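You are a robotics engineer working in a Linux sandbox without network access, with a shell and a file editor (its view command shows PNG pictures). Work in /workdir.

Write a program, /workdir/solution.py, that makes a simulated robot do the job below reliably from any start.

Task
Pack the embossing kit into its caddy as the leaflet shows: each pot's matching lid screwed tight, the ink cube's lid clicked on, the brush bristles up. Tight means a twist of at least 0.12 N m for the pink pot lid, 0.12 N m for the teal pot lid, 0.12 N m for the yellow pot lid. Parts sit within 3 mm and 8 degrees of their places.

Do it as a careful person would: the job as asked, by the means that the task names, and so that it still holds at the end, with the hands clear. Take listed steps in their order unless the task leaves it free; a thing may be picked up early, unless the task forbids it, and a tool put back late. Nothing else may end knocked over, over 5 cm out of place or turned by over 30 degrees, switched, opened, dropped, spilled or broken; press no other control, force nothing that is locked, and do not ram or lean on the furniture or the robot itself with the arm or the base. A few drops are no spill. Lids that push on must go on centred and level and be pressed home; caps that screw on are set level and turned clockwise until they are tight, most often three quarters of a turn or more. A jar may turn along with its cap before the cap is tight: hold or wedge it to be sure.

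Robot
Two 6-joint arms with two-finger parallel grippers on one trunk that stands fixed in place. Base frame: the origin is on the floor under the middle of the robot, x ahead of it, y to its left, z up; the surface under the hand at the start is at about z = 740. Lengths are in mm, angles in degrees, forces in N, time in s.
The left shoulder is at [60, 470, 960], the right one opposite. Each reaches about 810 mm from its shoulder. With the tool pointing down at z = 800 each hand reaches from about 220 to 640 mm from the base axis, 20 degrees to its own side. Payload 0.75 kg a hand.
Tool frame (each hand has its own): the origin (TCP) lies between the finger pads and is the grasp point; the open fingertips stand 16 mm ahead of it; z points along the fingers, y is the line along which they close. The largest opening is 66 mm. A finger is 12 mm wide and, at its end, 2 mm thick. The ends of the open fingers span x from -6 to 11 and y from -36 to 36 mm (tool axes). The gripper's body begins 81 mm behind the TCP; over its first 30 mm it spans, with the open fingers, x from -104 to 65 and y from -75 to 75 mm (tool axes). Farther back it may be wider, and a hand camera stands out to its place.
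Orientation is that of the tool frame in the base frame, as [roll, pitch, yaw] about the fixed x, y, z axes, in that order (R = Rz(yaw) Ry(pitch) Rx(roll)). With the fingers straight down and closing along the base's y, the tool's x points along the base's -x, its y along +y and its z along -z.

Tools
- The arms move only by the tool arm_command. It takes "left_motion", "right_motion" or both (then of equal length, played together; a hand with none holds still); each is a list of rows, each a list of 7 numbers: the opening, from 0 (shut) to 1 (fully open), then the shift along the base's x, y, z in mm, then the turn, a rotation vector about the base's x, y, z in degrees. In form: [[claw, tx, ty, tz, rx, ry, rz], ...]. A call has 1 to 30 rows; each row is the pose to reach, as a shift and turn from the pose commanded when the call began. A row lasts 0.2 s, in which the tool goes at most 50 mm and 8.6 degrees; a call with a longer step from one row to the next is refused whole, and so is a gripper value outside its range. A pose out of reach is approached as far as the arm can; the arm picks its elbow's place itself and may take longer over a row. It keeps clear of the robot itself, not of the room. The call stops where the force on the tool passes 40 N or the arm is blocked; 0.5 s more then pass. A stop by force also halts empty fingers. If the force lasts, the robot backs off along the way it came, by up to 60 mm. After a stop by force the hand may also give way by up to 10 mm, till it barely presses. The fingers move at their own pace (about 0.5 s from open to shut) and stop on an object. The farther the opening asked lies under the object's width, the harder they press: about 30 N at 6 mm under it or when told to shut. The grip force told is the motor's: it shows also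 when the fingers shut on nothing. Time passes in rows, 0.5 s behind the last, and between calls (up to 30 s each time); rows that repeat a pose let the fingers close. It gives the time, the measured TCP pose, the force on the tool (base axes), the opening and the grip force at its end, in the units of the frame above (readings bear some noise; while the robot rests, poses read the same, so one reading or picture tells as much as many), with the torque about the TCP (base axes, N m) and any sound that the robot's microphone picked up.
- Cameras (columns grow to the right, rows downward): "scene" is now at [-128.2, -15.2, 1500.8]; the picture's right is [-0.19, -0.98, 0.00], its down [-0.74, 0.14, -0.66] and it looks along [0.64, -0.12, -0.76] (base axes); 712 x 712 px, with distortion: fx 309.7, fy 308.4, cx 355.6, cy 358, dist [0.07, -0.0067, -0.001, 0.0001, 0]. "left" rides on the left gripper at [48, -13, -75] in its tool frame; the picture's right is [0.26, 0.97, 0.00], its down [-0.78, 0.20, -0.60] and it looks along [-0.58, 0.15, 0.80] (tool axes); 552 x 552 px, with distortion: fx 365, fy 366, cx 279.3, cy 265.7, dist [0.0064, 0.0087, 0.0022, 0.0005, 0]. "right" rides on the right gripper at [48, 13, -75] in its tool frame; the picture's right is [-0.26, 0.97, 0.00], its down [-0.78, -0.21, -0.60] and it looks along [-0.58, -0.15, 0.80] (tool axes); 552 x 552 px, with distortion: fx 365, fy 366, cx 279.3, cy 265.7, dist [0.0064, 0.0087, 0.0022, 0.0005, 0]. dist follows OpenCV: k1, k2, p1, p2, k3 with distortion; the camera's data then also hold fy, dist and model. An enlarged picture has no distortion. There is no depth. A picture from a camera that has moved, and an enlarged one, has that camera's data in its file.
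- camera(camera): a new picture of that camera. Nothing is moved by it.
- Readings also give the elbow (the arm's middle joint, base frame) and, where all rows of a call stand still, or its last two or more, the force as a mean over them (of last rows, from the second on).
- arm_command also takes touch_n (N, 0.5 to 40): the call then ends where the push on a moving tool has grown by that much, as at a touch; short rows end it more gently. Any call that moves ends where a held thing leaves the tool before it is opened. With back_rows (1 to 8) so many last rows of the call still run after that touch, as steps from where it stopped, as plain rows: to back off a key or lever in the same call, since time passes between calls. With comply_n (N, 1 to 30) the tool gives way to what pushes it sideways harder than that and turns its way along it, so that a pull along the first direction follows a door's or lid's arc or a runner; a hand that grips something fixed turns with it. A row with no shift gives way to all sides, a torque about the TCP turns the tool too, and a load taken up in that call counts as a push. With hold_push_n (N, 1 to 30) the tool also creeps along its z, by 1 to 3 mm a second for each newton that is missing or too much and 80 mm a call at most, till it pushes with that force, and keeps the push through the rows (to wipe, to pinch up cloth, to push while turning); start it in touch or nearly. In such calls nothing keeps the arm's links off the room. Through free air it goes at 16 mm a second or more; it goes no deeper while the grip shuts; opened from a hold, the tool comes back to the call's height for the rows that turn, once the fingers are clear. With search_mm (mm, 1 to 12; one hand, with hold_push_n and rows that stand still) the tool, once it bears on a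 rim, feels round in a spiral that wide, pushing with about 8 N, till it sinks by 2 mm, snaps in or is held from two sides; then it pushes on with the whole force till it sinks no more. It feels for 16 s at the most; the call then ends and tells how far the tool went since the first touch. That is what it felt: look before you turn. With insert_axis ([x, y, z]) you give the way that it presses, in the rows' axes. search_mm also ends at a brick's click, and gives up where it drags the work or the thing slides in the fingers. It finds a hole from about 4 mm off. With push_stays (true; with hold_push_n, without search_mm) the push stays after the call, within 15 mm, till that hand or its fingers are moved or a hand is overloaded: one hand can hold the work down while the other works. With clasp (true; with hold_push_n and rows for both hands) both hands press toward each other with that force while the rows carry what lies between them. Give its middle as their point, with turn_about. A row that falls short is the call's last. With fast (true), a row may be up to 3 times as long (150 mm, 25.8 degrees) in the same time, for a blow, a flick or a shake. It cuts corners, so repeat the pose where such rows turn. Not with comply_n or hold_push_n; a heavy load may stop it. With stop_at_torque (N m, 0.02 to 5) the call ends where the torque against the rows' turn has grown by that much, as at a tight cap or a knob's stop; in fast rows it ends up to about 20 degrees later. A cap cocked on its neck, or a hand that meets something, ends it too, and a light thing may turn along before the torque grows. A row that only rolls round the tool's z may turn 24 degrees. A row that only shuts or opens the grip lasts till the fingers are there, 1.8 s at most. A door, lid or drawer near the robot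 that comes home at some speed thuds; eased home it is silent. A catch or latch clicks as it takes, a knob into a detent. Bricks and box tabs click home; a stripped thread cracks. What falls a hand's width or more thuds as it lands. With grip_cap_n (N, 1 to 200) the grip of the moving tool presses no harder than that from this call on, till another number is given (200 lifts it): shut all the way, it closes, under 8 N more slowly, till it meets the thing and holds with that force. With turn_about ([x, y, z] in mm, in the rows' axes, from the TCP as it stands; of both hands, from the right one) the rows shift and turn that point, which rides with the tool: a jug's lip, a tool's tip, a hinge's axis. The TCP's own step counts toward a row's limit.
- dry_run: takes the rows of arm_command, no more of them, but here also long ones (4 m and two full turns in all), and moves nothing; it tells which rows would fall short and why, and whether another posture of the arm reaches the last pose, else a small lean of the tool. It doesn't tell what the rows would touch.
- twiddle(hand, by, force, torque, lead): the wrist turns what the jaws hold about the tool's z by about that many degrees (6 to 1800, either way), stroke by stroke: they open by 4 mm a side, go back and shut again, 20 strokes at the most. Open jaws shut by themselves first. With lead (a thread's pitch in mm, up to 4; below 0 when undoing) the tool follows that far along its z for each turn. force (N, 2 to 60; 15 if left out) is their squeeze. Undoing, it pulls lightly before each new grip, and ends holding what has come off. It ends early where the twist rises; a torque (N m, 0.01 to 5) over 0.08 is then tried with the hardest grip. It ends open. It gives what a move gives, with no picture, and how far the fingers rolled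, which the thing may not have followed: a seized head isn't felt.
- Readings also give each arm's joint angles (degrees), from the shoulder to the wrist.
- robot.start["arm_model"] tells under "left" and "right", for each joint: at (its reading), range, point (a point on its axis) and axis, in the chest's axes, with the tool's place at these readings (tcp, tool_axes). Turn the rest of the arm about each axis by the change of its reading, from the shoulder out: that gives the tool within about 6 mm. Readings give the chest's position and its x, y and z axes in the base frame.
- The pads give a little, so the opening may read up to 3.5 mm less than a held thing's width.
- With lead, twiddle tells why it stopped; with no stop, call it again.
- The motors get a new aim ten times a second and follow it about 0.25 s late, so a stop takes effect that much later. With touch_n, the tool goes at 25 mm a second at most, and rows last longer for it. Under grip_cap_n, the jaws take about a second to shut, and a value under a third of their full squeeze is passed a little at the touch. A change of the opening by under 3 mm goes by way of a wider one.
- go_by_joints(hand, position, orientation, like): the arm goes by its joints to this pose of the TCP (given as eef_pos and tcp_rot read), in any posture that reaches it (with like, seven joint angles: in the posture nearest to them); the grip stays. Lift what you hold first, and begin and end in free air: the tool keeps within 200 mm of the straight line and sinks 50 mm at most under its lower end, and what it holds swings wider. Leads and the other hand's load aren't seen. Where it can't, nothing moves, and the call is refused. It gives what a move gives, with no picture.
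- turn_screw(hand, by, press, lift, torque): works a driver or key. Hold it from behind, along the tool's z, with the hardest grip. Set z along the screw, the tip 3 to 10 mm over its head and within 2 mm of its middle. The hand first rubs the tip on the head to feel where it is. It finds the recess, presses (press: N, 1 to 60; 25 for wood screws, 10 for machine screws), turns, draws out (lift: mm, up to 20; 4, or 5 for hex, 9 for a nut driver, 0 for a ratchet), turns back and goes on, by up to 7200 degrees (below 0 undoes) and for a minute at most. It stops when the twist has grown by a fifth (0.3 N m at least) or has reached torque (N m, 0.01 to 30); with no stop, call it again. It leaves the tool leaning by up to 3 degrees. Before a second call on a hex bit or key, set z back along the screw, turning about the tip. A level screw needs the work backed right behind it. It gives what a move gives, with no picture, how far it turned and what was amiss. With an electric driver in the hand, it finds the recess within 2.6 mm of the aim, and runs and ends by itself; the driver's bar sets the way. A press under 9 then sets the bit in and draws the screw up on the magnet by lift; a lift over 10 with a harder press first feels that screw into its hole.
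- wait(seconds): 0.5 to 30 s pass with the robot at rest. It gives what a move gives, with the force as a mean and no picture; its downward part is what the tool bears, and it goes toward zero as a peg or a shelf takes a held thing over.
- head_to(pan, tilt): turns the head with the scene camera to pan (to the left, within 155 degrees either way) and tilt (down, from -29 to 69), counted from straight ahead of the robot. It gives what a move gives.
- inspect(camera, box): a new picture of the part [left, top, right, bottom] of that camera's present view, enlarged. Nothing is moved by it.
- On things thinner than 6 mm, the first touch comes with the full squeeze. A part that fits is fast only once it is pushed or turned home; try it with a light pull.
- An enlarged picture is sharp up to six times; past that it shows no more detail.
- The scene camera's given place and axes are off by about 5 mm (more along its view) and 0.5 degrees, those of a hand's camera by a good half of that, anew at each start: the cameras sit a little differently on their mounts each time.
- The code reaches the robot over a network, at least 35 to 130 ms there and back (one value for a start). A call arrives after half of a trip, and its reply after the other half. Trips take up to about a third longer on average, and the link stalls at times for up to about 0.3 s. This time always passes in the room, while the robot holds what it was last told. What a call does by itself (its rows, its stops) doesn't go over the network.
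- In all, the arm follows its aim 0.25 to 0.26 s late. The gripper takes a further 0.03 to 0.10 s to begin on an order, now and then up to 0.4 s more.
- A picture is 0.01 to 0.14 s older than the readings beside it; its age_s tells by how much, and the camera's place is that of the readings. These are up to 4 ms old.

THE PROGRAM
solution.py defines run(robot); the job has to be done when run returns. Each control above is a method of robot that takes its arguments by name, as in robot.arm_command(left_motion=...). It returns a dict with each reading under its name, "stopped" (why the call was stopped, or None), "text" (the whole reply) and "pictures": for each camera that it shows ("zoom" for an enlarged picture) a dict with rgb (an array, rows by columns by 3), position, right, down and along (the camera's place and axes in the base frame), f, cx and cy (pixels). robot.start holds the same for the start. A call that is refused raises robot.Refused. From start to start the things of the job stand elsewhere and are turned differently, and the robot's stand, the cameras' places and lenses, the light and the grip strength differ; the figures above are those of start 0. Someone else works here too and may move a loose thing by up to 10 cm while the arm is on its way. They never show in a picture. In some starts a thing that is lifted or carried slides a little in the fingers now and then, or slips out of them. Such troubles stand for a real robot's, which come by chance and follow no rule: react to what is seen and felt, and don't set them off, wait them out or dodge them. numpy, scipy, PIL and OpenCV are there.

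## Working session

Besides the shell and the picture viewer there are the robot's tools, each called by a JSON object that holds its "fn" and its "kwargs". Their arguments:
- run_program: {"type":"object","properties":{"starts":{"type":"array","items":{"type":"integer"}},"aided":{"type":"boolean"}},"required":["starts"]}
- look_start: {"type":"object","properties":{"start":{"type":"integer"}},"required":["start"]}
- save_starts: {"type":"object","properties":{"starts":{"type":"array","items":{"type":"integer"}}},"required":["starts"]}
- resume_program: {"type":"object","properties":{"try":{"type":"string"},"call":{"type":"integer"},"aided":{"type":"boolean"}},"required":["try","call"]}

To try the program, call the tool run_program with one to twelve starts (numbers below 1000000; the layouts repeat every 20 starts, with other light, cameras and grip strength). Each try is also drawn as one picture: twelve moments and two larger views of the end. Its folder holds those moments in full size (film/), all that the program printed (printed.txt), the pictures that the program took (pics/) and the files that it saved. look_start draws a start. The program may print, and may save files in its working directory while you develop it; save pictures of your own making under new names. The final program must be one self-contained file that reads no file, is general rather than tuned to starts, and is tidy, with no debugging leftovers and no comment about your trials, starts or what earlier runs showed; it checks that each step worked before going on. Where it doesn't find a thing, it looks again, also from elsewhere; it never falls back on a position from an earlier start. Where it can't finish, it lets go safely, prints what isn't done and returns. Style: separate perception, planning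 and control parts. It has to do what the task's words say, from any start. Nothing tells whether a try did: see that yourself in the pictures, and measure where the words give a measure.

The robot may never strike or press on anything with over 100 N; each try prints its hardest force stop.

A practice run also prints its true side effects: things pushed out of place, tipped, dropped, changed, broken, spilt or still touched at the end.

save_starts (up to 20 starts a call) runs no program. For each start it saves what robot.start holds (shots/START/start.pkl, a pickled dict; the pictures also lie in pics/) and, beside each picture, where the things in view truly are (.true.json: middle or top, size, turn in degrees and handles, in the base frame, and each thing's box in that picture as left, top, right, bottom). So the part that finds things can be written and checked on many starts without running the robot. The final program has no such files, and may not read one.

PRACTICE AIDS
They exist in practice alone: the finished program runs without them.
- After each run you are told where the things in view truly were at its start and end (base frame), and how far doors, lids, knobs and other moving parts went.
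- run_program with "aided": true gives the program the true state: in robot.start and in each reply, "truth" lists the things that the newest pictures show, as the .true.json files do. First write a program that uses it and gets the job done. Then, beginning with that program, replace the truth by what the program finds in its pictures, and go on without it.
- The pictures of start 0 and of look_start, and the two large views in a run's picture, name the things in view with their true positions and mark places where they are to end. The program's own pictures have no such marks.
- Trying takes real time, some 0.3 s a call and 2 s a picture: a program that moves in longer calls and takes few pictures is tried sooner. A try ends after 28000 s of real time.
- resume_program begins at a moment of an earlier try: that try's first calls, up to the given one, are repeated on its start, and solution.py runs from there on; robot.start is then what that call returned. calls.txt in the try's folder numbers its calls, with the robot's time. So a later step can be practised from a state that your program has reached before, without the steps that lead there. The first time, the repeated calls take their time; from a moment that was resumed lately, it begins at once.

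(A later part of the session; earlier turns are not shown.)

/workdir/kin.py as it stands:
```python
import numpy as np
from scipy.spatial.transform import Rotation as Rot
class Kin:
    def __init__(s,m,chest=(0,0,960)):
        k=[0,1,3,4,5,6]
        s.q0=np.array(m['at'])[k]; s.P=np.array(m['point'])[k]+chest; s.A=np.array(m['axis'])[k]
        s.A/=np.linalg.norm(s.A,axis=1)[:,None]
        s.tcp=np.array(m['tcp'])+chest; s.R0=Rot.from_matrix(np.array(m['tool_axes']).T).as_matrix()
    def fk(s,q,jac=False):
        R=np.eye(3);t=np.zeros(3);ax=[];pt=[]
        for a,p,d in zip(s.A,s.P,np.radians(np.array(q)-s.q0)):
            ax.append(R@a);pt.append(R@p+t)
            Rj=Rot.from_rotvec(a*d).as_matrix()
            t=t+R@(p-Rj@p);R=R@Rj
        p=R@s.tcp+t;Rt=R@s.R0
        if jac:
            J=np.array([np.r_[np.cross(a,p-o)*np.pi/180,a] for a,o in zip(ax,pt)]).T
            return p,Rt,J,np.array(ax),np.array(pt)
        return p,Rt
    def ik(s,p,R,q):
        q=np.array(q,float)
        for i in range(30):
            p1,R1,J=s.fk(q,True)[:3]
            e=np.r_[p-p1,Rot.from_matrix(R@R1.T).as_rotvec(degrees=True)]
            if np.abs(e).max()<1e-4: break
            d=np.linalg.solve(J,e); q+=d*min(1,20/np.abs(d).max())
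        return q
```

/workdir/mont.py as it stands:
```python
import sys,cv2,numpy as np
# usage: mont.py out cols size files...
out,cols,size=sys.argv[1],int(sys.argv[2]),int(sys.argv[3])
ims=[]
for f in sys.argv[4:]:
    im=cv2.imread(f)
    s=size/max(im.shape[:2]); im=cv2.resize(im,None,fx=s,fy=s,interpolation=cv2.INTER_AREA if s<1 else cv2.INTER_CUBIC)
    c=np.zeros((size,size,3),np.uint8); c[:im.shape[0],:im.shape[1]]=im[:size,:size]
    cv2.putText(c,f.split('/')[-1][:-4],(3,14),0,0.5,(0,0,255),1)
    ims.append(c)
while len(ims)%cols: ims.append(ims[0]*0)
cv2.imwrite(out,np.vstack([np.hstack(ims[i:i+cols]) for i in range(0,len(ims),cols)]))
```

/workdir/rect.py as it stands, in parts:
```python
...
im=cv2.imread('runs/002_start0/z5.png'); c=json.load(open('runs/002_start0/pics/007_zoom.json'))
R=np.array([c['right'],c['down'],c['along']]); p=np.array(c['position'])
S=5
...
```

```bash
mkdir -p /workdir/src; cd /workdir
cat > src/a_base.py <<'E'
"""Pack the embossing kit into its caddy."""
import itertools
import numpy as np
import cv2
from scipy.spatial.transform import Rotation

X, Y, Z = np.eye(3)


def unit(v):
    v = np.asarray(v, float)
    return v / (np.linalg.norm(v, axis=-1, keepdims=True) + 1e-12)


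def turn(vector):
    """Rotation matrix of a rotation vector in degrees."""
    return cv2.Rodrigues(np.radians(np.asarray(vector, float)))[0]


def turn_of(matrix):
    return Rotation.from_matrix(matrix[:3, :3]).as_rotvec(degrees=True)


def pose(position=(0, 0, 0), rotation=np.eye(3)):
    result = np.eye(4)
    result[:3, :3], result[:3, 3] = rotation, position
    return result


def inverse(frame):
    return pose(-frame[:3, :3].T @ frame[:3, 3], frame[:3, :3].T)


def apply(frame, points):
    return np.asarray(points, float) @ frame[:3, :3].T + frame[:3, 3]


def nudged(frame, step):
    """The frame shifted by step[:3] and turned about its own origin by step[3:], in outer axes."""
    step = np.r_[step, np.zeros(6 - len(step))]
    return pose(frame[:3, 3] + step[:3], turn(step[3:]) @ frame[:3, :3])


def step_between(start, goal):
    """The step for which nudged(start, step) is the goal."""
    return np.r_[goal[:3, 3] - start[:3, 3], turn_of(goal[:3, :3] @ start[:3, :3].T)]
E
cat > src/c_edges.py <<'E'


class View:
    """A picture with its lens and the believed pose of its camera."""

    def __init__(self, picture, frame=None):
        self.rgb = cv2.GaussianBlur(picture["rgb"].astype(np.float32), (0, 0), 0.8)
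        self.focal = np.array([picture["f"], picture.get("fy", picture["f"])])
        self.centre = np.array([picture["cx"], picture["cy"]])
        self.dist = np.array(picture.get("dist", np.zeros(5)), float)
        axes = np.array([picture["right"], picture["down"], picture["along"]]).T
        self.given = pose(picture["position"], Rotation.from_matrix(axes).as_matrix())
        self.frame = self.given if frame is None else frame
        self.size = np.array(self.rgb.shape[1::-1])
        self.hidden = np.zeros(self.rgb.shape[:2], np.uint8)

    def pixels(self, points):
        local = apply(inverse(self.frame), points)
        xy = np.clip(local[..., :2] / np.maximum(local[..., 2:], 1.0), -2.5, 2.5)
        x, y = xy[..., 0], xy[..., 1]
        k1, k2, p1, p2, k3 = self.dist
        r2 = np.minimum(x * x + y * y, 3.0)
        radial = 1 + r2 * (k1 + r2 * (k2 + r2 * k3))
        bent = np.stack([x * radial + 2 * p1 * x * y + p2 * (r2 + 2 * x * x),
                         y * radial + 2 * p2 * x * y + p1 * (r2 + 2 * y * y)], -1)
        return bent * self.focal + self.centre

    def sample(self, pixels, image=None):
        image = self.rgb if image is None else image
        return cv2.remap(image, pixels.astype(np.float32), None, cv2.INTER_LINEAR, borderMode=cv2.BORDER_REPLICATE)

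    def shows(self, pixels, hidden=None):
        hidden = self.hidden if hidden is None else hidden
        return cv2.remap(hidden, pixels.astype(np.float32), None, cv2.INTER_NEAREST, borderValue=1) == 0


def edge(points, tangents, inward, channel, weight=1.0, signed=True):
    """Rows of edge samples: place, direction, the way to the side on which the colour channel is higher."""
    rows = np.empty((len(points), 14))
    rows[:, :3], rows[:, 3:6], rows[:, 6:9], rows[:, 9:12] = points, tangents, inward, channel
    rows[:, 12], rows[:, 13] = weight, signed
    return rows


def line_edge(start, end, inward, channel, weight=1.0, signed=True, spacing=3.0):
    start, end = np.array(start, float), np.array(end, float)
    count = max(2, int(np.linalg.norm(end - start) / spacing))
    share = (np.arange(count)[:, None] + 0.75) / (count + 0.5)
    return edge(start + share * (end - start), unit(end - start), inward, channel, weight, signed)


def circle_edge(centre, radius, channel, weight=1.0, signed=True, count=40):
    angle = np.arange(count) * 2 * np.pi / count
    outward = np.c_[np.cos(angle), np.sin(angle), np.zeros(count)]
    return edge(np.array(centre) + radius * outward, np.cross(Z, outward), -outward, channel, weight, signed)


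def rectangle_edge(centre, size, channel, weight=1.0, signed=True, spacing=3.0):
    half = np.r_[np.array(size) / 2, 0]
    sides = [(np.array(centre) + out * half, np.cross(Z, out) * half, out) for out in (X, Y, -X, -Y)]
    return np.vstack([line_edge(mid - along, mid + along, -out, channel, weight, signed, spacing)
                      for mid, along, out in sides])


def facing(edges, eye):
    """Cosine between the outward side of each sample and the way to the eye."""
    return -np.sum(unit(eye - edges[:, :3]) * edges[:, 6:9], 1)


def edge_pixels(view, frame, edges):
    """Where the samples fall in the picture, and their inward normals there."""
    at = view.pixels(apply(frame, edges[:, :3]))
    along = view.pixels(apply(frame, edges[:, :3] + 0.2 * edges[:, 3:6])) - at
    inward = view.pixels(apply(frame, edges[:, :3] + 0.2 * edges[:, 6:9])) - at
    normal = unit(np.c_[-along[:, 1], along[:, 0]])
    return at, normal * np.sign(np.sum(normal * inward, 1))[:, None]


def edge_contrast(view, hidden, edges, at, normal, reach):
    """Relative step of each sample's colour channel across the given pixels (samples x places x 2)."""
    inner, outer = at + reach * normal[:, None], at - reach * normal[:, None]
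    a, b = view.sample(inner), view.sample(outer)
    step = np.einsum("nkc,nc->nk", a - b, edges[:, 9:12]) / ((a + b).mean(2) / 2 + 25)
    step = np.where(edges[:, 13:] > 0, np.maximum(step, 0), np.abs(step))
    seen = view.shows(inner, hidden) & view.shows(outer, hidden)
    return step * seen, seen


def search_shift(view, hidden, frame, edges, radius, stride):
    """The shift in the picture, within a radius, at which the edges match best, and its score."""
    at, normal = edge_pixels(view, frame, edges)
    ticks = np.arange(-int(radius / stride), int(radius / stride) + 1) * stride
    shifts = np.stack(np.meshgrid(ticks, ticks), -1).reshape(-1, 2)
    shifts = shifts[np.linalg.norm(shifts, axis=1) <= radius]
    step, seen = edge_contrast(view, hidden, edges, at[:, None] + shifts, normal, stride * 0.9)
    match = step ** 2 / (step ** 2 + 0.2 ** 2)
    score = edges[:, 12] @ (match - 0.25 * seen)
    return shifts[np.argmax(score)], score.max()


class Fit:
    """A pose fitted to a picture, with the information that the picture holds about it."""

    def __init__(self, frame, information, support, count):
        self.frame, self.information, self.support, self.count = frame, information, support, count


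def edge_equations(view, hidden, frame, edges, width):
    """Per sample: how a step of the pose moves it, how far the picture's edge lies from it, and how sure that is."""
    at, normal = edge_pixels(view, frame, edges)
    offsets = np.linspace(-2.5, 2.5, 21) * width
    step, seen = edge_contrast(view, hidden, edges, at[:, None] + offsets[:, None] * normal[:, None], normal,
                               max(1.0, width / 3))
    pull = step ** 4 * np.exp(-0.5 * (offsets / width) ** 2)
    miss = pull @ offsets / (pull.sum(1) + 1e-12)
    peak = pull.max(1) ** 0.5
    visible = seen[:, 6:15].all(1)
    sure = peak / (peak + 0.05 ** 2) * visible / (1 + (miss / (0.7 * width)) ** 4)
    points = apply(frame, edges[:, :3])
    slope = np.stack([np.sum((view.pixels(points + 0.1 * axis) - at) * normal, 1) / 0.1 for axis in np.eye(3)], 1)
    return np.c_[slope, np.radians(np.cross(points - frame[:3, 3], slope))], miss, sure, visible


def fit_edges(view, hidden, outline, frame, prior, prior_information, widths):
    """Move a model's outline onto the picture's edges, searching ever more narrowly."""
    for width in widths:
        edges = outline(apply(inverse(frame), view.frame[:3, 3]))
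        for _ in range(4):
            slope, miss, sure, visible = edge_equations(view, hidden, frame, edges, width)
            weight = sure * edges[:, 12] / width ** 2
            information = slope.T @ (slope * weight[:, None])
            push = slope.T @ (weight * miss) + prior_information @ step_between(frame, prior)
            frame = nudged(frame, np.linalg.solve(information + prior_information, push))
    count = visible @ edges[:, 12]
    return Fit(frame, information, (sure > 0.5) @ edges[:, 12] / (count + 1e-6), count)
E
cat > cadfit.py <<'E'
exec(open('src/a_base.py').read()); exec(open('src/c_edges.py').read())
import pickle,sys
np.set_printoptions(precision=2,suppress=True,linewidth=200)
CH={'pink':np.array([.6,-1,.4]),'teal':np.array([-1,.5,.5]),'yellow':np.array([-.3,1.3,-1])}
BRIGHT=np.ones(3)/3; WOOD=np.array([1.,0,-1]); PAPER=np.array([-.2,.2,.8])
G=dict(dr=16.,dz=7.,wx=70.,wy=31.,ro=22.,ri=20.5,cz=20.5,px=-36,py=-33.5,po=44.,pi=41.,lx=24.,ly=-36.,lw=56.,lh=30.,lz=22.2,bx=70.,by=-33.5,bo=8.6,bi=7.1,L=215.,W=129.)
def through(e,eye,c,r,z):
    t=(z-e[:,2])/(eye[2]-e[:,2]); q=e[:,:2]+t[:,None]*(eye[:2]-e[:,:2])
    return np.linalg.norm(q-c,axis=1)<r
def parts(eye,g):
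    o=[]
    for n,x in zip(CH,(-g['wx'],0,g['wx'])):
        c=np.array([x,g['wy']])
        e=circle_edge([*c,g['dz']],g['dr'],CH[n]); o.append(('disc',e,through(e,eye,c,19,20.5)))
        e=circle_edge([*c,22],g['ro'],-BRIGHT,.5); o.append(('ro',e,np.ones(len(e),bool)))
        e=circle_edge([*c,g['cz']],g['ri'],-BRIGHT,.5); o.append(('ri',e,facing(e,eye)<-.1))
    e=rectangle_edge([g['px'],g['py'],22],[g['po']]*2,-BRIGHT,.5,spacing=3.5); o.append(('po',e,np.ones(len(e),bool)))
    e=rectangle_edge([g['px'],g['py'],g['cz']],[g['pi']]*2,-BRIGHT,.5,spacing=3.55); o.append(('pi',e,facing(e,eye)<-.1))
    e=rectangle_edge([g['lx'],g['ly'],g['lz']],[g['lw'],g['lh']],PAPER,spacing=3.2); o.append(('label',e,np.ones(len(e),bool)))
    e=circle_edge([g['bx'],g['by'],22],g['bo'],-BRIGHT,.5,count=20); o.append(('bo',e,np.ones(len(e),bool)))
    e=circle_edge([g['bx'],g['by'],g['cz']],g['bi'],-BRIGHT,.5,count=20); o.append(('bi',e,facing(e,eye)<-.1))
    e=rectangle_edge([0,0,22],[g['L'],g['W']],WOOD,.7,spacing=6.05); o.append(('sil',e,facing(e,eye)<0))
    e=rectangle_edge([0,0,22],[g['L'],g['W']],BRIGHT,.3,spacing=6.05); o.append(('crease',e,facing(e,eye)>0.1))
    return o
def outline(eye): return np.vstack([e[m] for n,e,m in parts(eye,G)])
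def draw(view,frame,edges,im,col=(0,255,0),s=1):
    for u in view.pixels(apply(frame,edges[:,:3])): cv2.circle(im,tuple(((u+.5)*s*16-8).astype(int)),12,col,-1,cv2.LINE_AA,4)
def fit(view,T0):
    hid=cv2.dilate(cv2.morphologyEx((view.rgb.max(2)<52).astype('u1'),cv2.MORPH_OPEN,np.ones((13,13))),np.ones((7,7)))
    view.hidden=hid
    best=None
    for roll in(-4,0,4):
      for dz in (-12,0,12):
        C=view.frame; T=C@pose([0,0,dz],turn([0,0,roll]))@inverse(C)@T0
        sh,sc=search_shift(view,hid,T,outline(apply(inverse(T),C[:3,3])),80,5)
        if best is None or sc>best[0]: best=(sc,C@pose([0,0,0],turn(np.degrees([-sh[1]/420,sh[0]/400,0])))@inverse(C)@T)
    return fit_edges(view,hid,outline,best[1],T0,np.diag([1/30**2]*3+[1/6**2]*3),(12,8,5,3,2,1.5,1.5))
if __name__=='__main__':
    import time
    out=[]
    for d in sys.argv[1:]:
        L=pickle.load(open(d+'/log.pkl','rb')); st=pickle.load(open(d+'/start.pkl','rb'))
        t=[t for t in st['truth'] if t['name']=='kit caddy'][0]
        T0=pose([*t['centre'][:2],749],turn([0,0,t['yaw']]))
        t0=time.time()
        for l in L:
            if l['name'][0]!='c': continue
            im=cv2.imread(f"{d}/{l['name']}.png"); v=View(dict(l['cam'],rgb=im[:,:,::-1]))
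            f=fit(v,T0); l['fit']=f.__dict__; l['dir']=d; l['T0']=T0; l['given']=v.given; out.append(l)
            if int(l['name'][-2:])<5 or f.support<.55: print(l['name'],step_between(v.given,T0@inverse(f.frame)@v.given),round(f.support,2),round(f.count))
            draw(v,f.frame,outline(apply(inverse(f.frame),v.frame[:3,3])),im); cv2.imwrite(f"v/{d[-2:]}{l['name']}.png",im)
        print(time.time()-t0)
    pickle.dump(out,open('cadfits.pkl','wb'))
E
python3 cadfit.py runs/004_start4 runs/004_start13; python3 mont.py v/a.png 3 520 v/t4c_left_0[0-2].png v/13c_right_0[0-2].png
```

```text
c_left_00 [-0.47 -7.05  1.22  0.91 -2.47 -0.69] 0.83 247
c_left_01 [ 2.44 -7.27  1.32  0.91 -2.74 -0.81] 0.89 238
c_left_02 [ -3.37 -12.73   1.52   0.67  -3.69  -0.64] 0.88 183
c_left_03 [ -1.99 -14.71   1.02   1.77  -3.48   0.42] 0.82 194
c_left_04 [ -5.23 -14.29   0.1    0.59  -3.74   0.09] 0.77 253
c_right_00 [-6.73  2.74  2.43  1.09 -1.14  0.19] 0.82 252
c_right_01 [-5.67 -0.56 -0.65  0.77 -2.6  -1.18] 0.88 200
c_right_02 [-3.42  1.44  2.19  0.48 -2.29 -1.07] 0.79 259
c_right_03 [-4.67  2.25  0.73  0.82 -1.76  0.03] 0.89 159
c_right_04 [-4.03  1.67  0.58  0.66 -2.33 -0.37] 0.83 211
26.48153805732727
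c_left_00 [-1.99 -4.35  0.56  0.82 -3.43 -2.36] 0.76 257
c_left_01 [-3.42 -4.33 -2.07 -0.89 -1.96 -3.21] 0.79 249
c_left_02 [-4.75 -7.45 -0.3  -0.74 -2.2  -3.12] 0.91 251
c_left_03 [-0.96 -7.25  0.62 -0.03 -1.42 -3.06] 0.82 270
c_left_04 [-2.12 -7.04  1.14 -0.73 -1.45 -3.27] 0.88 195
c_right_00 [-4.04  4.92  3.87  3.37  3.31 -6.99] 0.8 297
c_right_01 [ 2.91  3.94  2.2   2.38  2.29 -5.9 ] 0.66 243
c_right_02 [ 0.49  5.64  2.88  2.37  1.1  -6.39] 0.78 315
c_right_03 [-6.93  8.28  4.52  2.92  0.84 -7.9 ] 0.63 132
c_right_04 [-2.68  5.19  2.88  2.04  1.72 -7.33] 0.8 317
25.18580913543701
```

View /workdir/v/a.png

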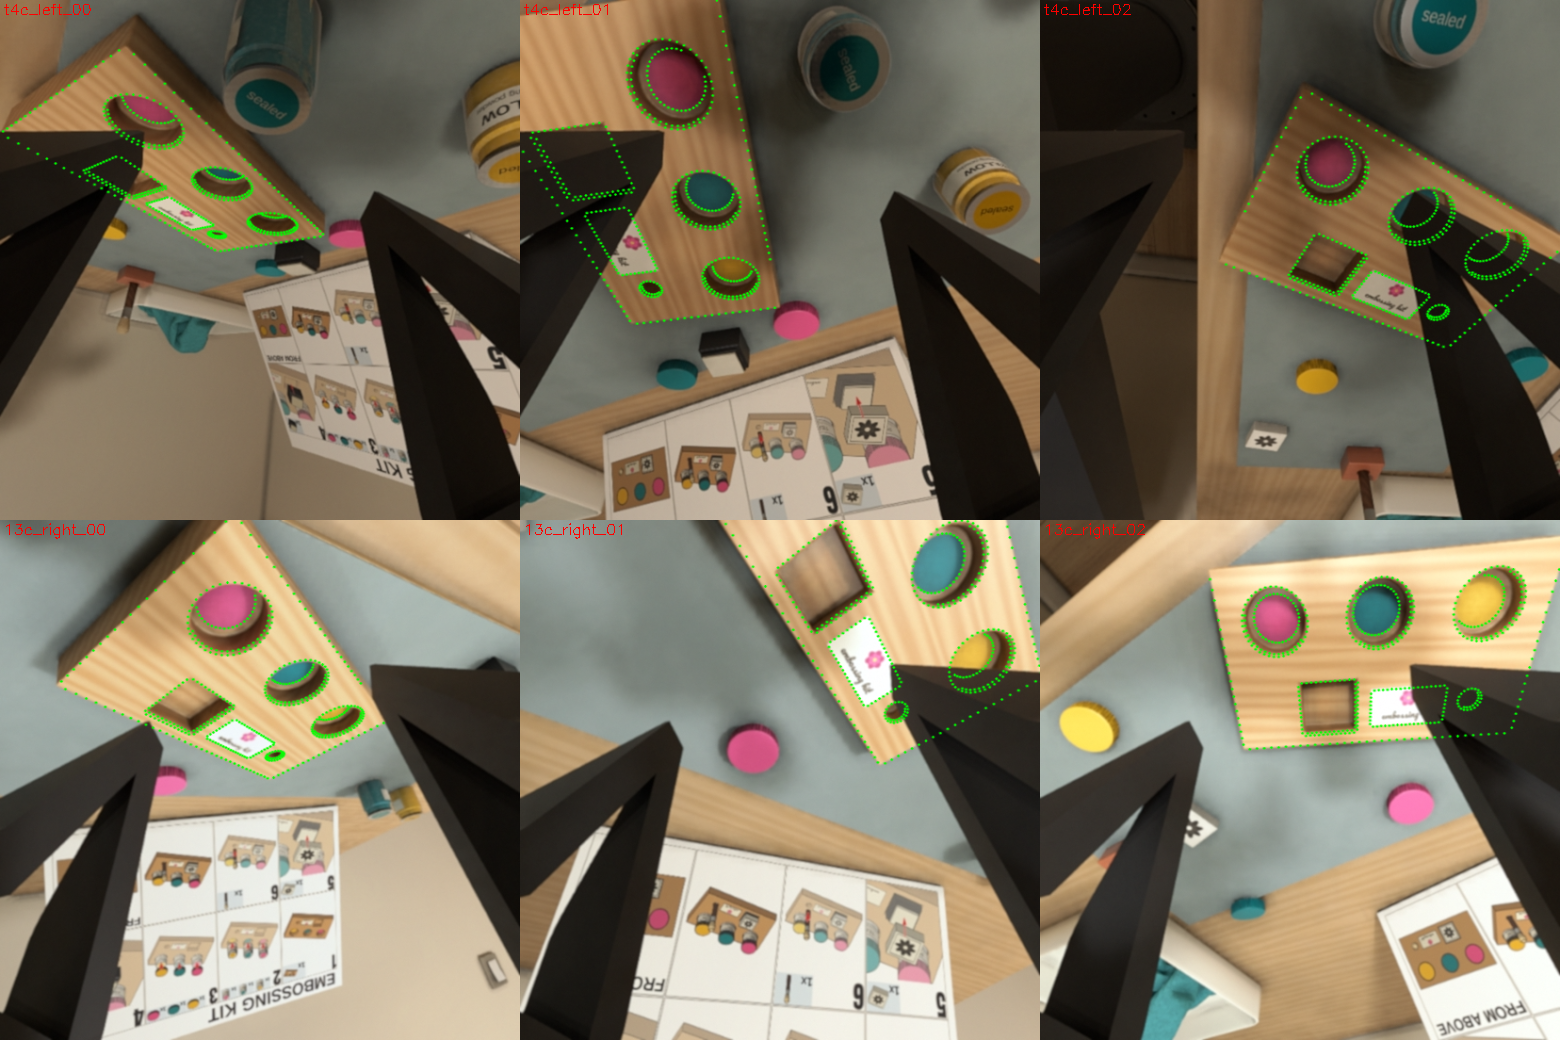

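```bash
cd /workdir; cat > cadba.py <<'E'
from cadfit import *
D=pickle.load(open('cadfits.pkl','rb'))
V=[]
for l in D:
    im=cv2.imread(f"{l['dir']}/{l['name']}.png"); v=View(dict(l['cam'],rgb=im[:,:,::-1]))
    v.hidden=cv2.dilate(cv2.morphologyEx((v.rgb.max(2)<60).astype('u1'),cv2.MORPH_OPEN,np.ones((13,13))),np.ones((7,7))); V.append(v)
keys=[k for k in G if k not in('wx',)]
cshift=np.zeros(2)
for it in range(8):
    n=len(keys)+2; H=np.eye(n)*1; b=np.zeros(n); rs={}
    for l,v in zip(D,V):
        T=l['fit']['frame']; f=fit_edges(v,v.hidden,outline,T,T,np.eye(6)*1e-4,(2,) if it<3 else (1.5,)); l['fit']=f.__dict__; T=f.frame
        eye=apply(inverse(T),v.frame[:3,3]); P=parts(eye,G); m=np.concatenate([p[2] for p in P]); E=np.vstack([p[1] for p in P])[m]
        names=np.concatenate([[p[0]]*len(p[1]) for p in P])[m]
        A,miss,sure,vis=edge_equations(v,v.hidden,T,E,2 if it<3 else 1.5); w=sure*E[:,12]
        B=[]
        for k in keys:
            E2=np.vstack([p[1] for p in parts(eye,dict(G,**{k:G[k]+1e-4}))])[m]
            B.append(np.sum(((E2-E)[:,:3]/1e-4)@T[:3,:3].T*A[:,:3],1))
        B=np.c_[np.array(B).T,edge_pixels(v,T,E)[1]]
        Bp=B-A@np.linalg.solve(A.T@(A*w[:,None]),A.T@(B*w[:,None]))
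        H+=Bp.T@(Bp*w[:,None]); b+=Bp.T@(w*miss)
        for nme in set(names): s=(names==nme)&vis; rs.setdefault(nme,[]).append(np.c_[miss[s],sure[s]])
    d=np.linalg.solve(H,b)*1.5
    for k,x in zip(keys,d): G[k]+=x
    cshift+=d[-2:]
    for v in V: v.centre=v.centre+d[-2:]
print({k:round(float(x),2) for k,x in G.items()},cshift)
for k,r in rs.items(): r=np.vstack(r); print(k,len(r),'sure',r[:,1].mean().round(2),'rms',np.sqrt(np.average(r[:,0]**2,weights=r[:,1])).round(2))
pickle.dump(D,open('cadfits2.pkl','wb'))
E
python3 cadba.py
cat > kinfit.py <<'E'
from cadfit import *; from kin import *
from scipy.optimize import least_squares
D=pickle.load(open('cadfits2.pkl','rb'))
for d in ('runs/004_start4','runs/004_start13'):
  st=pickle.load(open(d+'/start.pkl','rb'))
  for h in('left','right'):
    K=Kin(st['arm_model'][h]); S=[]; qp=None
    for l in D:
        if l['dir']!=d or h not in l['name']: continue
        r=l['read']; Tt=pose(r[h+'_eef_pos'],Rot.from_euler('xyz',r[h+'_tcp_rot'],degrees=True).as_matrix())
        S.append(dict(M=inverse(Tt)@l['given'],given=l['given'],q=np.delete(r[h+'_joint angles'],2),true=l['T0']@inverse(l['fit']['frame'])@l['given'],T0=l['T0'],c=l['fit']['count'],chest=r['chest position']))
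    M=pose(np.mean([s['M'][:3,3] for s in S],0),Rot.from_matrix([s['M'][:3,:3] for s in S]).mean().as_matrix())
    for s in S:
        T=s['given']@inverse(M); s['q']=K.ik(T[:3,3],T[:3,:3],s['q']); s['dir']=np.sign(s['q']-qp) if qp is not None else np.zeros(6); qp=s['q']
        p,R,J,ax,pt=K.fk(s['q'],True)
        com=[(1,(pt[1]+pt[2])/2,.8),(2,(pt[2]+pt[4])/2,.75),(4,pt[4]*.6+p*.4,.9)]
        s['g']=np.array([sum(m*ax[j]@np.cross(c-pt[j],[0,0,-9.81e-3]) for k,c,m in com if k>=j) for j in range(6)])
    def res(x,mode):
        o=[]
        for s in S:
            q=s['q']+x[:6]
            if 'g' in mode: q=q+x[18:24]*s['g']
            if 'b' in mode: q=q+x[24:30]*s['dir']
            if 's' in mode: q=q+x[30:36]*(s['q']-S[0]['q'])/100
            if 'p' in mode: q=q+x[36:42]*np.tanh(s['g']/.05)
            C=pose(*K.fk(q))@pose(x[6:9],turn(x[9:12]))@M
            W=nudged(s['T0'],x[12:18])@inverse(s['T0'])
            o.append(step_between(C@inverse(M),W@s['true']@inverse(M)))
        return np.array(o)
    print(d,h,'chest sd',np.std([s['chest'] for s in S],0))
    for mode in('','g','gb','gs','gp','gbsp'):
        sig=np.r_[[3]*6,[3]*3,[.4]*3,[2]*3,.2,.2,.5,[2]*24]
        r=least_squares(lambda x:np.r_[(res(x,mode)/[.5,.5,.5,.2,.2,.2]).ravel(),x/sig],np.zeros(42),loss='soft_l1',max_nfev=8)
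        print(' ',mode.ljust(4),'rms',res(r.x,mode).std(0))
        if mode in('gbsp',): print(r.x.reshape(-1,6))
E
python3 kinfit.py
```

```text
{'dr': 15.8, 'dz': 8.18, 'wx': 70.0, 'wy': 31.15, 'ro': 20.85, 'ri': 20.95, 'cz': 20.86, 'px': -36.18, 'py': -32.29, 'po': 41.67, 'pi': 42.46, 'lx': 24.13, 'ly': -35.09, 'lw': 56.37, 'lh': 30.52, 'lz': 23.08, 'bx': 69.82, 'by': -32.85, 'bo': 7.41, 'bi': 7.87, 'L': 216.59, 'W': 130.59} [-0.32 -1.37]
disc 6969 sure 0.93 rms 0.25
pi 2126 sure 0.88 rms 0.39
po 4420 sure 0.81 rms 0.49
crease 1861 sure 0.82 rms 0.52
bi 893 sure 0.91 rms 0.39
ri 5338 sure 0.89 rms 0.4
label 5790 sure 0.94 rms 0.19
bo 1941 sure 0.88 rms 0.45
sil 6876 sure 0.93 rms 0.22
ro 11268 sure 0.83 rms 0.49
runs/004_start4 left chest sd [0. 0. 0.]
       rms [0.78 1.01 1.35 0.47 0.26 0.38]
  g    rms [0.76 1.61 1.38 0.47 0.26 0.38]
  gb   rms [1.42 3.03 1.81 0.52 0.27 0.43]
  gs   rms [0.85 2.24 1.49 0.47 0.24 0.37]
  gp   rms [1.17 2.74 2.11 0.45 0.28 0.39]
  gbsp rms [1.69 3.49 1.94 0.67 0.37 0.52]
[[ 0.31  0.01 -0.08 -0.74 -0.2   0.03]
 [-0.14  0.    0.   -0.35 -0.06 -0.03]
 [ 0.02  0.05  0.01 -0.37  0.57 -0.11]
 [ 0.    0.05 -0.32 -0.01 -0.01 -0.  ]
 [ 0.1   0.01 -0.08 -0.05 -0.   -0.05]
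 [ 0.06 -0.02  0.09  0.32 -0.12  0.  ]
 [ 0.    0.01 -0.08 -0.07 -0.03  0.  ]]
runs/004_start4 right chest sd [0. 0. 0.]
       rms [1.16 0.72 0.98 0.26 0.27 0.22]
  g    rms [1.7  0.93 1.12 0.42 0.34 0.45]
  gb   rms [1.69 0.88 1.12 0.42 0.33 0.44]
  gs   rms [1.66 0.91 1.11 0.42 0.33 0.45]
  gp   rms [1.69 0.92 1.11 0.41 0.34 0.45]
  gbsp rms [1.67 0.86 1.11 0.41 0.33 0.45]
[[ 0.24 -0.03 -0.02 -0.39 -0.11  0.23]
 [ 0.05  0.08 -0.01  0.24 -0.11  0.23]
 [ 0.04 -0.03 -0.    0.28  0.38  0.31]
 [-0.   -0.02 -0.1   0.01 -0.01 -0.  ]
 [ 0.01  0.01  0.01 -0.04 -0.01  0.01]
 [ 0.    0.03  0.01 -0.07 -0.05 -0.03]
 [-0.   -0.03 -0.02  0.06 -0.01  0.  ]]
runs/004_start13 left chest sd [0. 0. 0.]
       rms [0.93 0.99 1.36 0.31 0.32 0.15]
  g    rms [1.89 1.7  1.79 0.64 0.5  0.36]
  gb   rms [1.77 1.72 1.8  0.64 0.51 0.35]
  gs   rms [1.83 1.67 1.76 0.63 0.5  0.32]
  gp   rms [1.92 1.71 1.81 0.64 0.5  0.36]
  gbsp rms [1.76 1.69 1.79 0.63 0.5  0.3 ]
[[ 0.7   0.02 -0.08  0.01 -0.17 -0.18]
 [-0.01 -0.06  0.01 -0.02 -0.04  0.18]
 [ 0.05  0.05  0.01 -0.12  0.31  0.03]
 [-0.    0.06 -0.3  -0.   -0.   -0.  ]
 [ 0.06 -0.01  0.    0.02 -0.01  0.02]
 [ 0.11 -0.01  0.06 -0.01 -0.1  -0.14]
 [ 0.    0.02 -0.08 -0.   -0.03  0.  ]]
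runs/004_start13 right chest sd [0. 0. 0.]
       rms [1.69 1.52 1.11 0.31 0.31 0.17]
  g    rms [1.74 1.72 1.3  0.67 0.75 0.48]
  gb   rms [1.73 1.74 1.22 0.67 0.75 0.48]
  gs   rms [1.74 1.72 1.29 0.67 0.75 0.48]
  gp   rms [1.74 1.72 1.28 0.67 0.75 0.48]
  gbsp rms [1.73 1.74 1.21 0.67 0.75 0.48]
[[ 0.05 -0.01 -0.01  0.06 -0.01  0.02]
 [ 0.    0.   -0.   -0.02  0.    0.02]
 [ 0.01 -0.   -0.   -0.   -0.    0.03]
 [-0.   -0.02 -0.03  0.   -0.    0.  ]
 [ 0.    0.01 -0.01  0.    0.   -0.  ]
 [-0.    0.    0.    0.01 -0.   -0.  ]
 [-0.   -0.01 -0.01 -0.   -0.    0.  ]]
```

```bash
cd /workdir; python3 - <<'E'
s=open('cadfit.py').read()
s=s.replace("o.append(('ro',e,np.ones(len(e),bool)))","o.append(('ro',e,back(e,eye)>0))").replace("o.append(('po',e,np.ones(len(e),bool)))","o.append(('po',e,back(e,eye)>0))").replace("o.append(('bo',e,np.ones(len(e),bool)))","o.append(('bo',e,back(e,eye)>0))")
s=s.replace("facing(e,eye)<-.1","back(e,eye)<0")
s=s.replace("def parts","def back(e,eye): return facing(e,eye)-unit(eye-e[:,:3])[:,2]\ndef parts").replace("dz=7.","dz=8.").replace("L=215.,W=129.","L=216.,W=130.")
open('cadfit.py','w').write(s)
s=open('kinfit.py').read()
s=s.replace("""        r=least_squares(lambda x:np.r_[(res(x,mode)/[.5,.5,.5,.2,.2,.2]).ravel(),x/sig],np.zeros(42),loss='soft_l1',max_nfev=8)
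""","""        x=np.zeros(42); F=lambda x:np.r_[(res(x,mode)/[.5,.5,.5,.2,.2,.2]).ravel(),x/sig]
        for it in range(3):
            f0=F(x)
            if it<2: J=np.array([(F(x+1e-3*e)-f0)/1e-3 for e in np.eye(42)]).T
            w=1/np.sqrt(1+(f0/3)**2) if it else f0*0+1
            x-=np.linalg.lstsq(J*w[:,None],f0*w,rcond=None)[0]
        class r: pass
        r.x=x
""")
open('kinfit.py','w').write(s)
E
python3 cadba.py; python3 kinfit.py
```

```text
{'dr': 15.78, 'dz': 7.6, 'wx': 70.0, 'wy': 31.01, 'ro': 21.06, 'ri': 20.76, 'cz': 20.71, 'px': -36.04, 'py': -32.71, 'po': 42.16, 'pi': 41.65, 'lx': 24.06, 'ly': -35.09, 'lw': 56.4, 'lh': 30.5, 'lz': 22.61, 'bx': 70.07, 'by': -33.05, 'bo': 7.45, 'bi': 7.43, 'L': 216.06, 'W': 130.15} [-0.32 -0.29]
pi 4274 sure 0.84 rms 0.47
ro 500 sure 0.88 rms 0.24
crease 1882 sure 0.93 rms 0.24
sil 6856 sure 0.94 rms 0.15
ri 10755 sure 0.87 rms 0.44
disc 6815 sure 0.94 rms 0.22
po 136 sure 0.86 rms 0.31
label 5789 sure 0.94 rms 0.16
bo 189 sure 0.96 rms 0.23
bi 1758 sure 0.89 rms 0.44
runs/004_start4 left chest sd [0. 0. 0.]
       rms [0.67 0.88 0.79 0.34 0.23 0.11]
  g    rms [0.67 0.88 0.79 0.34 0.23 0.11]
  gb   rms [0.65 0.86 0.74 0.34 0.24 0.11]
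  gs   rms [0.67 0.86 0.78 0.33 0.23 0.11]
  gp   rms [0.67 0.87 0.79 0.34 0.23 0.11]
  gbsp rms [0.63 0.84 0.73 0.33 0.24 0.11]
[[ 1.23 -0.32  0.41 -2.77 -1.81  1.15]
 [-4.06  2.38 -0.17 -0.21  0.09 -0.02]
 [ 0.97  0.6  -0.21  0.12  0.08 -0.78]
 [-0.    0.06 -0.15 -0.18  0.08 -0.  ]
 [-0.02 -0.02  0.02 -0.02  0.02 -0.03]
 [ 0.82 -0.47 -0.37  0.15 -0.04  0.02]
 [ 0.   -0.14  0.18  0.05  0.03  0.  ]]
runs/004_start4 right chest sd [0. 0. 0.]
       rms [0.37 0.43 0.4  0.15 0.15 0.07]
  g    rms [0.37 0.42 0.4  0.16 0.15 0.07]
  gb   rms [0.36 0.42 0.4  0.16 0.15 0.07]
  gs   rms [0.37 0.41 0.4  0.16 0.14 0.07]
  gp   rms [0.37 0.42 0.4  0.16 0.15 0.07]
  gbsp rms [0.36 0.41 0.4  0.16 0.14 0.06]
[[ 0.91 -0.04  0.22 -1.89 -0.96  1.89]
 [ 0.78  0.32 -3.83  0.22 -0.17  0.03]
 [-0.08 -0.9   1.06 -0.07 -0.12  0.26]
 [-0.   -0.02 -0.07 -0.3   0.55 -0.  ]
 [ 0.   -0.01 -0.02  0.01 -0.03 -0.01]
 [ 0.1   0.   -0.25 -0.42  0.16  0.07]
 [ 0.   -0.02  0.1  -0.07 -0.01  0.  ]]
runs/004_start13 left chest sd [0. 0. 0.]
       rms [0.59 0.77 1.21 0.23 0.2  0.1 ]
  g    rms [0.58 0.77 1.18 0.23 0.2  0.11]
  gb   rms [0.56 0.77 1.18 0.23 0.2  0.1 ]
  gs   rms [0.56 0.72 0.86 0.21 0.17 0.09]
  gp   rms [0.58 0.76 1.18 0.23 0.2  0.11]
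  gbsp rms [0.55 0.71 0.83 0.21 0.17 0.09]
[[ 0.84 -1.43  0.18 -1.3  -1.27 -2.39]
 [-1.19 -1.3   0.9  -0.01  0.44  0.04]
 [ 1.56 -0.71  0.31  0.12  0.15 -0.62]
 [ 0.    0.29 -0.09 -0.48 -0.72  0.  ]
 [ 0.   -0.01  0.01  0.    0.02 -0.01]
 [ 0.62 -2.47 -0.09 -0.36 -0.6  -0.13]
 [ 0.   -0.62  0.08 -0.02  0.    0.  ]]
runs/004_start13 right chest sd [0. 0. 0.]
       rms [0.39 0.36 0.43 0.19 0.14 0.06]
  g    rms [0.39 0.36 0.41 0.19 0.13 0.06]
  gb   rms [0.38 0.35 0.41 0.19 0.13 0.06]
  gs   rms [0.39 0.36 0.41 0.19 0.13 0.05]
  gp   rms [0.39 0.36 0.41 0.19 0.13 0.06]
  gbsp rms [0.38 0.35 0.41 0.19 0.14 0.05]
[[-0.71 -0.    0.07  2.68 -1.46  4.84]
 [-0.7   0.25 -1.71  0.01  0.42  0.07]
 [ 2.48  2.41 -1.97 -0.15  0.11  0.31]
 [ 0.    0.03 -0.   -0.54 -0.01  0.  ]
 [ 0.   -0.01 -0.02 -0.    0.    0.01]
 [ 0.1  -0.45 -0.13 -0.1  -0.14 -0.06]
 [ 0.   -0.    0.03  0.03  0.02  0.  ]]
```

```bash
cd /workdir; cat > intr.py <<'E'
from cadfit import *; from kin import *
G.update(dr=15.8,dz=7.6,ro=21.2,ri=20.75,cz=20.7,px=-36,py=-32.8,po=42.2,pi=41.6,lx=24,ly=-35.05,lw=56.4,lh=30.4,lz=22.5,bx=70,by=-33,bo=7.6,bi=7.4,L=216.06,W=130.1)
D=pickle.load(open('cadfits2.pkl','rb'))
for d in ('runs/004_start4','runs/004_start13'):
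  st=pickle.load(open(d+'/start.pkl','rb'))
  for h in('left','right'):
    DD=[l for l in D if l['dir']==d and h in l['name']]; V=[]
    for l in DD:
        im=cv2.imread(f"{l['dir']}/{l['name']}.png"); v=View(dict(l['cam'],rgb=im[:,:,::-1]))
        v.hidden=cv2.dilate(cv2.morphologyEx((v.rgb.max(2)<60).astype('u1'),cv2.MORPH_OPEN,np.ones((13,13))),np.ones((7,7))); V.append(v)
    for it in range(5):
        H=np.eye(5)*1e-3;b=np.zeros(5)
        for l,v in zip(DD,V):
            T=l['fit']['frame']; f=fit_edges(v,v.hidden,outline,T,T,np.eye(6)*1e-4,(2,1.5)); l['fit']=f.__dict__; T=f.frame
            E=outline(apply(inverse(T),v.frame[:3,3])); A,miss,sure,vis=edge_equations(v,v.hidden,T,E,1.5); w=sure*E[:,12]
            at,n=edge_pixels(v,T,E); r=(at-v.centre)/v.focal
            B=np.c_[n,n*r,np.sum(n*r,1)*np.sum(r*r,1)]
            Bp=B-A@np.linalg.solve(A.T@(A*w[:,None]),A.T@(B*w[:,None])); H+=Bp.T@(Bp*w[:,None]); b+=Bp.T@(w*miss)
        x=np.linalg.solve(H,b)*1.2
        for v in V: v.centre=v.centre+x[:2]; v.focal=v.focal+x[2:4]; v.dist=v.dist+[x[4]/365,0,0,0,0]
    print(d,h,v.centre,v.focal,v.dist[0].round(4))
    K=Kin(st['arm_model'][h]); S=[]
    for l in DD:
        r=l['read']; Tt=pose(r[h+'_eef_pos'],Rot.from_euler('xyz',r[h+'_tcp_rot'],degrees=True).as_matrix())
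        S.append(dict(M=inverse(Tt)@l['given'],given=l['given'],q=np.delete(r[h+'_joint angles'],2),true=l['T0']@inverse(l['fit']['frame'])@l['given'],T0=l['T0']))
    M=pose(np.mean([s['M'][:3,3] for s in S],0),Rot.from_matrix([s['M'][:3,:3] for s in S]).mean().as_matrix())
    for s in S: T=s['given']@inverse(M); s['q']=K.ik(T[:3,3],T[:3,:3],s['q'])
    def res(x,mode):
        o=[]
        for s in S:
            q=s['q']+x[:6]
            if 's' in mode: q=q+x[20:26]*np.sin(np.radians(s['q']))+x[26:32]*np.cos(np.radians(s['q']))
            p,R,J,ax,pt=K.fk(q,True)
            if 'l' in mode: p=p+x[18]*unit(pt[2]-pt[1])+x[19]*unit(pt[4]-pt[2])
            C=pose(p,R)@pose(x[6:9],turn(x[9:12])); W=nudged(s['T0'],x[12:18])@inverse(s['T0'])
            o.append(step_between(C,W@s['true']@inverse(M)))
        return np.array(o)
    for mode in('','l','ls'):
        sig=np.r_[[3]*6,[3]*3,[.4]*3,[2]*3,.2,.2,.5,[2]*2,[.5]*12]
        x=np.zeros(32); F=lambda x:np.r_[(res(x,mode)/[.3,.3,.3,.15,.15,.15]).ravel(),x/sig]
        for it in range(3):
            f0=F(x)
            if it<2: J=np.array([(F(x+1e-3*e)-f0)/1e-3 for e in np.eye(32)]).T
            w=1/np.sqrt(1+(f0/3)**2) if it else f0*0+1
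            x-=np.linalg.lstsq(J*w[:,None],f0*w,rcond=None)[0]
        r=res(x,mode); print('  ',mode,r.std(0),'med',np.median(abs(r),0),x[6:12],x[18:20])
        if mode=='': pickle.dump(pose(x[6:9],turn(x[9:12]))@M,open(f'{d}/mount_{h}.pkl','wb'))
E
python3 intr.py; python3 mont.py v/a.png 4 400 runs/004_start13/f_left_0[0-4].png runs/004_start13/f_right_4[3-5].png
```

```text
runs/004_start4 left [278.91 266.18] [365.84 367.52] 0.0038
    [0.8  0.97 0.85 0.36 0.28 0.12] med [0.17 0.32 0.3  0.14 0.07 0.05] [-3.31  2.28 -0.66 -0.25 -0.11 -0.02] [0. 0.]
   l [0.8  0.96 0.85 0.36 0.28 0.12] med [0.17 0.32 0.3  0.14 0.07 0.05] [-3.3   2.27 -0.39 -0.25 -0.11 -0.02] [0.31 0.33]
   ls [0.78 0.96 0.84 0.36 0.28 0.12] med [0.17 0.28 0.28 0.14 0.09 0.05] [-3.31  2.24 -0.79 -0.26 -0.11 -0.02] [0.08 0.15]
runs/004_start4 right [278.84 265.35] [364.82 365.95] 0.0035
    [0.39 0.47 0.43 0.16 0.15 0.07] med [0.19 0.26 0.25 0.11 0.05 0.03] [ 0.66  0.16 -3.61  0.22 -0.23  0.03] [0. 0.]
   l [0.39 0.44 0.41 0.15 0.15 0.07] med [0.17 0.22 0.22 0.11 0.05 0.04] [ 0.69  0.16 -4.23  0.22 -0.23  0.03] [-0.93 -0.64]
   ls [0.37 0.42 0.4  0.16 0.14 0.07] med [0.15 0.18 0.2  0.09 0.05 0.04] [ 0.7   0.18 -3.87  0.22 -0.23  0.03] [-1.08 -0.03]
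runs/004_start13 left [279.08 265.87] [364.99 366.06] 0.0057
    [0.61 0.79 1.22 0.23 0.2  0.1 ] med [0.21 0.23 0.15 0.09 0.08 0.05] [-1.06 -1.22  0.67 -0.04  0.33  0.04] [0. 0.]
   l [0.59 0.78 1.19 0.23 0.2  0.1 ] med [0.21 0.21 0.16 0.09 0.08 0.05] [-1.08 -1.23  1.08 -0.04  0.32  0.04] [0.14 0.68]
   ls [0.55 0.6  1.05 0.23 0.19 0.08] med [0.19 0.32 0.18 0.08 0.06 0.04] [-1.15 -1.28  0.39 -0.07  0.33  0.04] [-0.04  2.29]
runs/004_start13 right [279.46 266.07] [365.52 366.16] 0.0072
    [0.44 0.36 0.46 0.21 0.15 0.06] med [0.27 0.18 0.27 0.17 0.11 0.04] [-0.7   0.38 -2.29  0.    0.36  0.07] [0. 0.]
   l [0.43 0.36 0.46 0.21 0.15 0.06] med [0.28 0.16 0.26 0.17 0.11 0.04] [-0.71  0.38 -2.25  0.    0.36  0.07] [-0.12  0.11]
   ls [0.42 0.34 0.44 0.21 0.15 0.06] med [0.28 0.16 0.26 0.15 0.11 0.04] [-0.71  0.36 -2.39  0.01  0.35  0.07] [ 0.26 -1.56]
```

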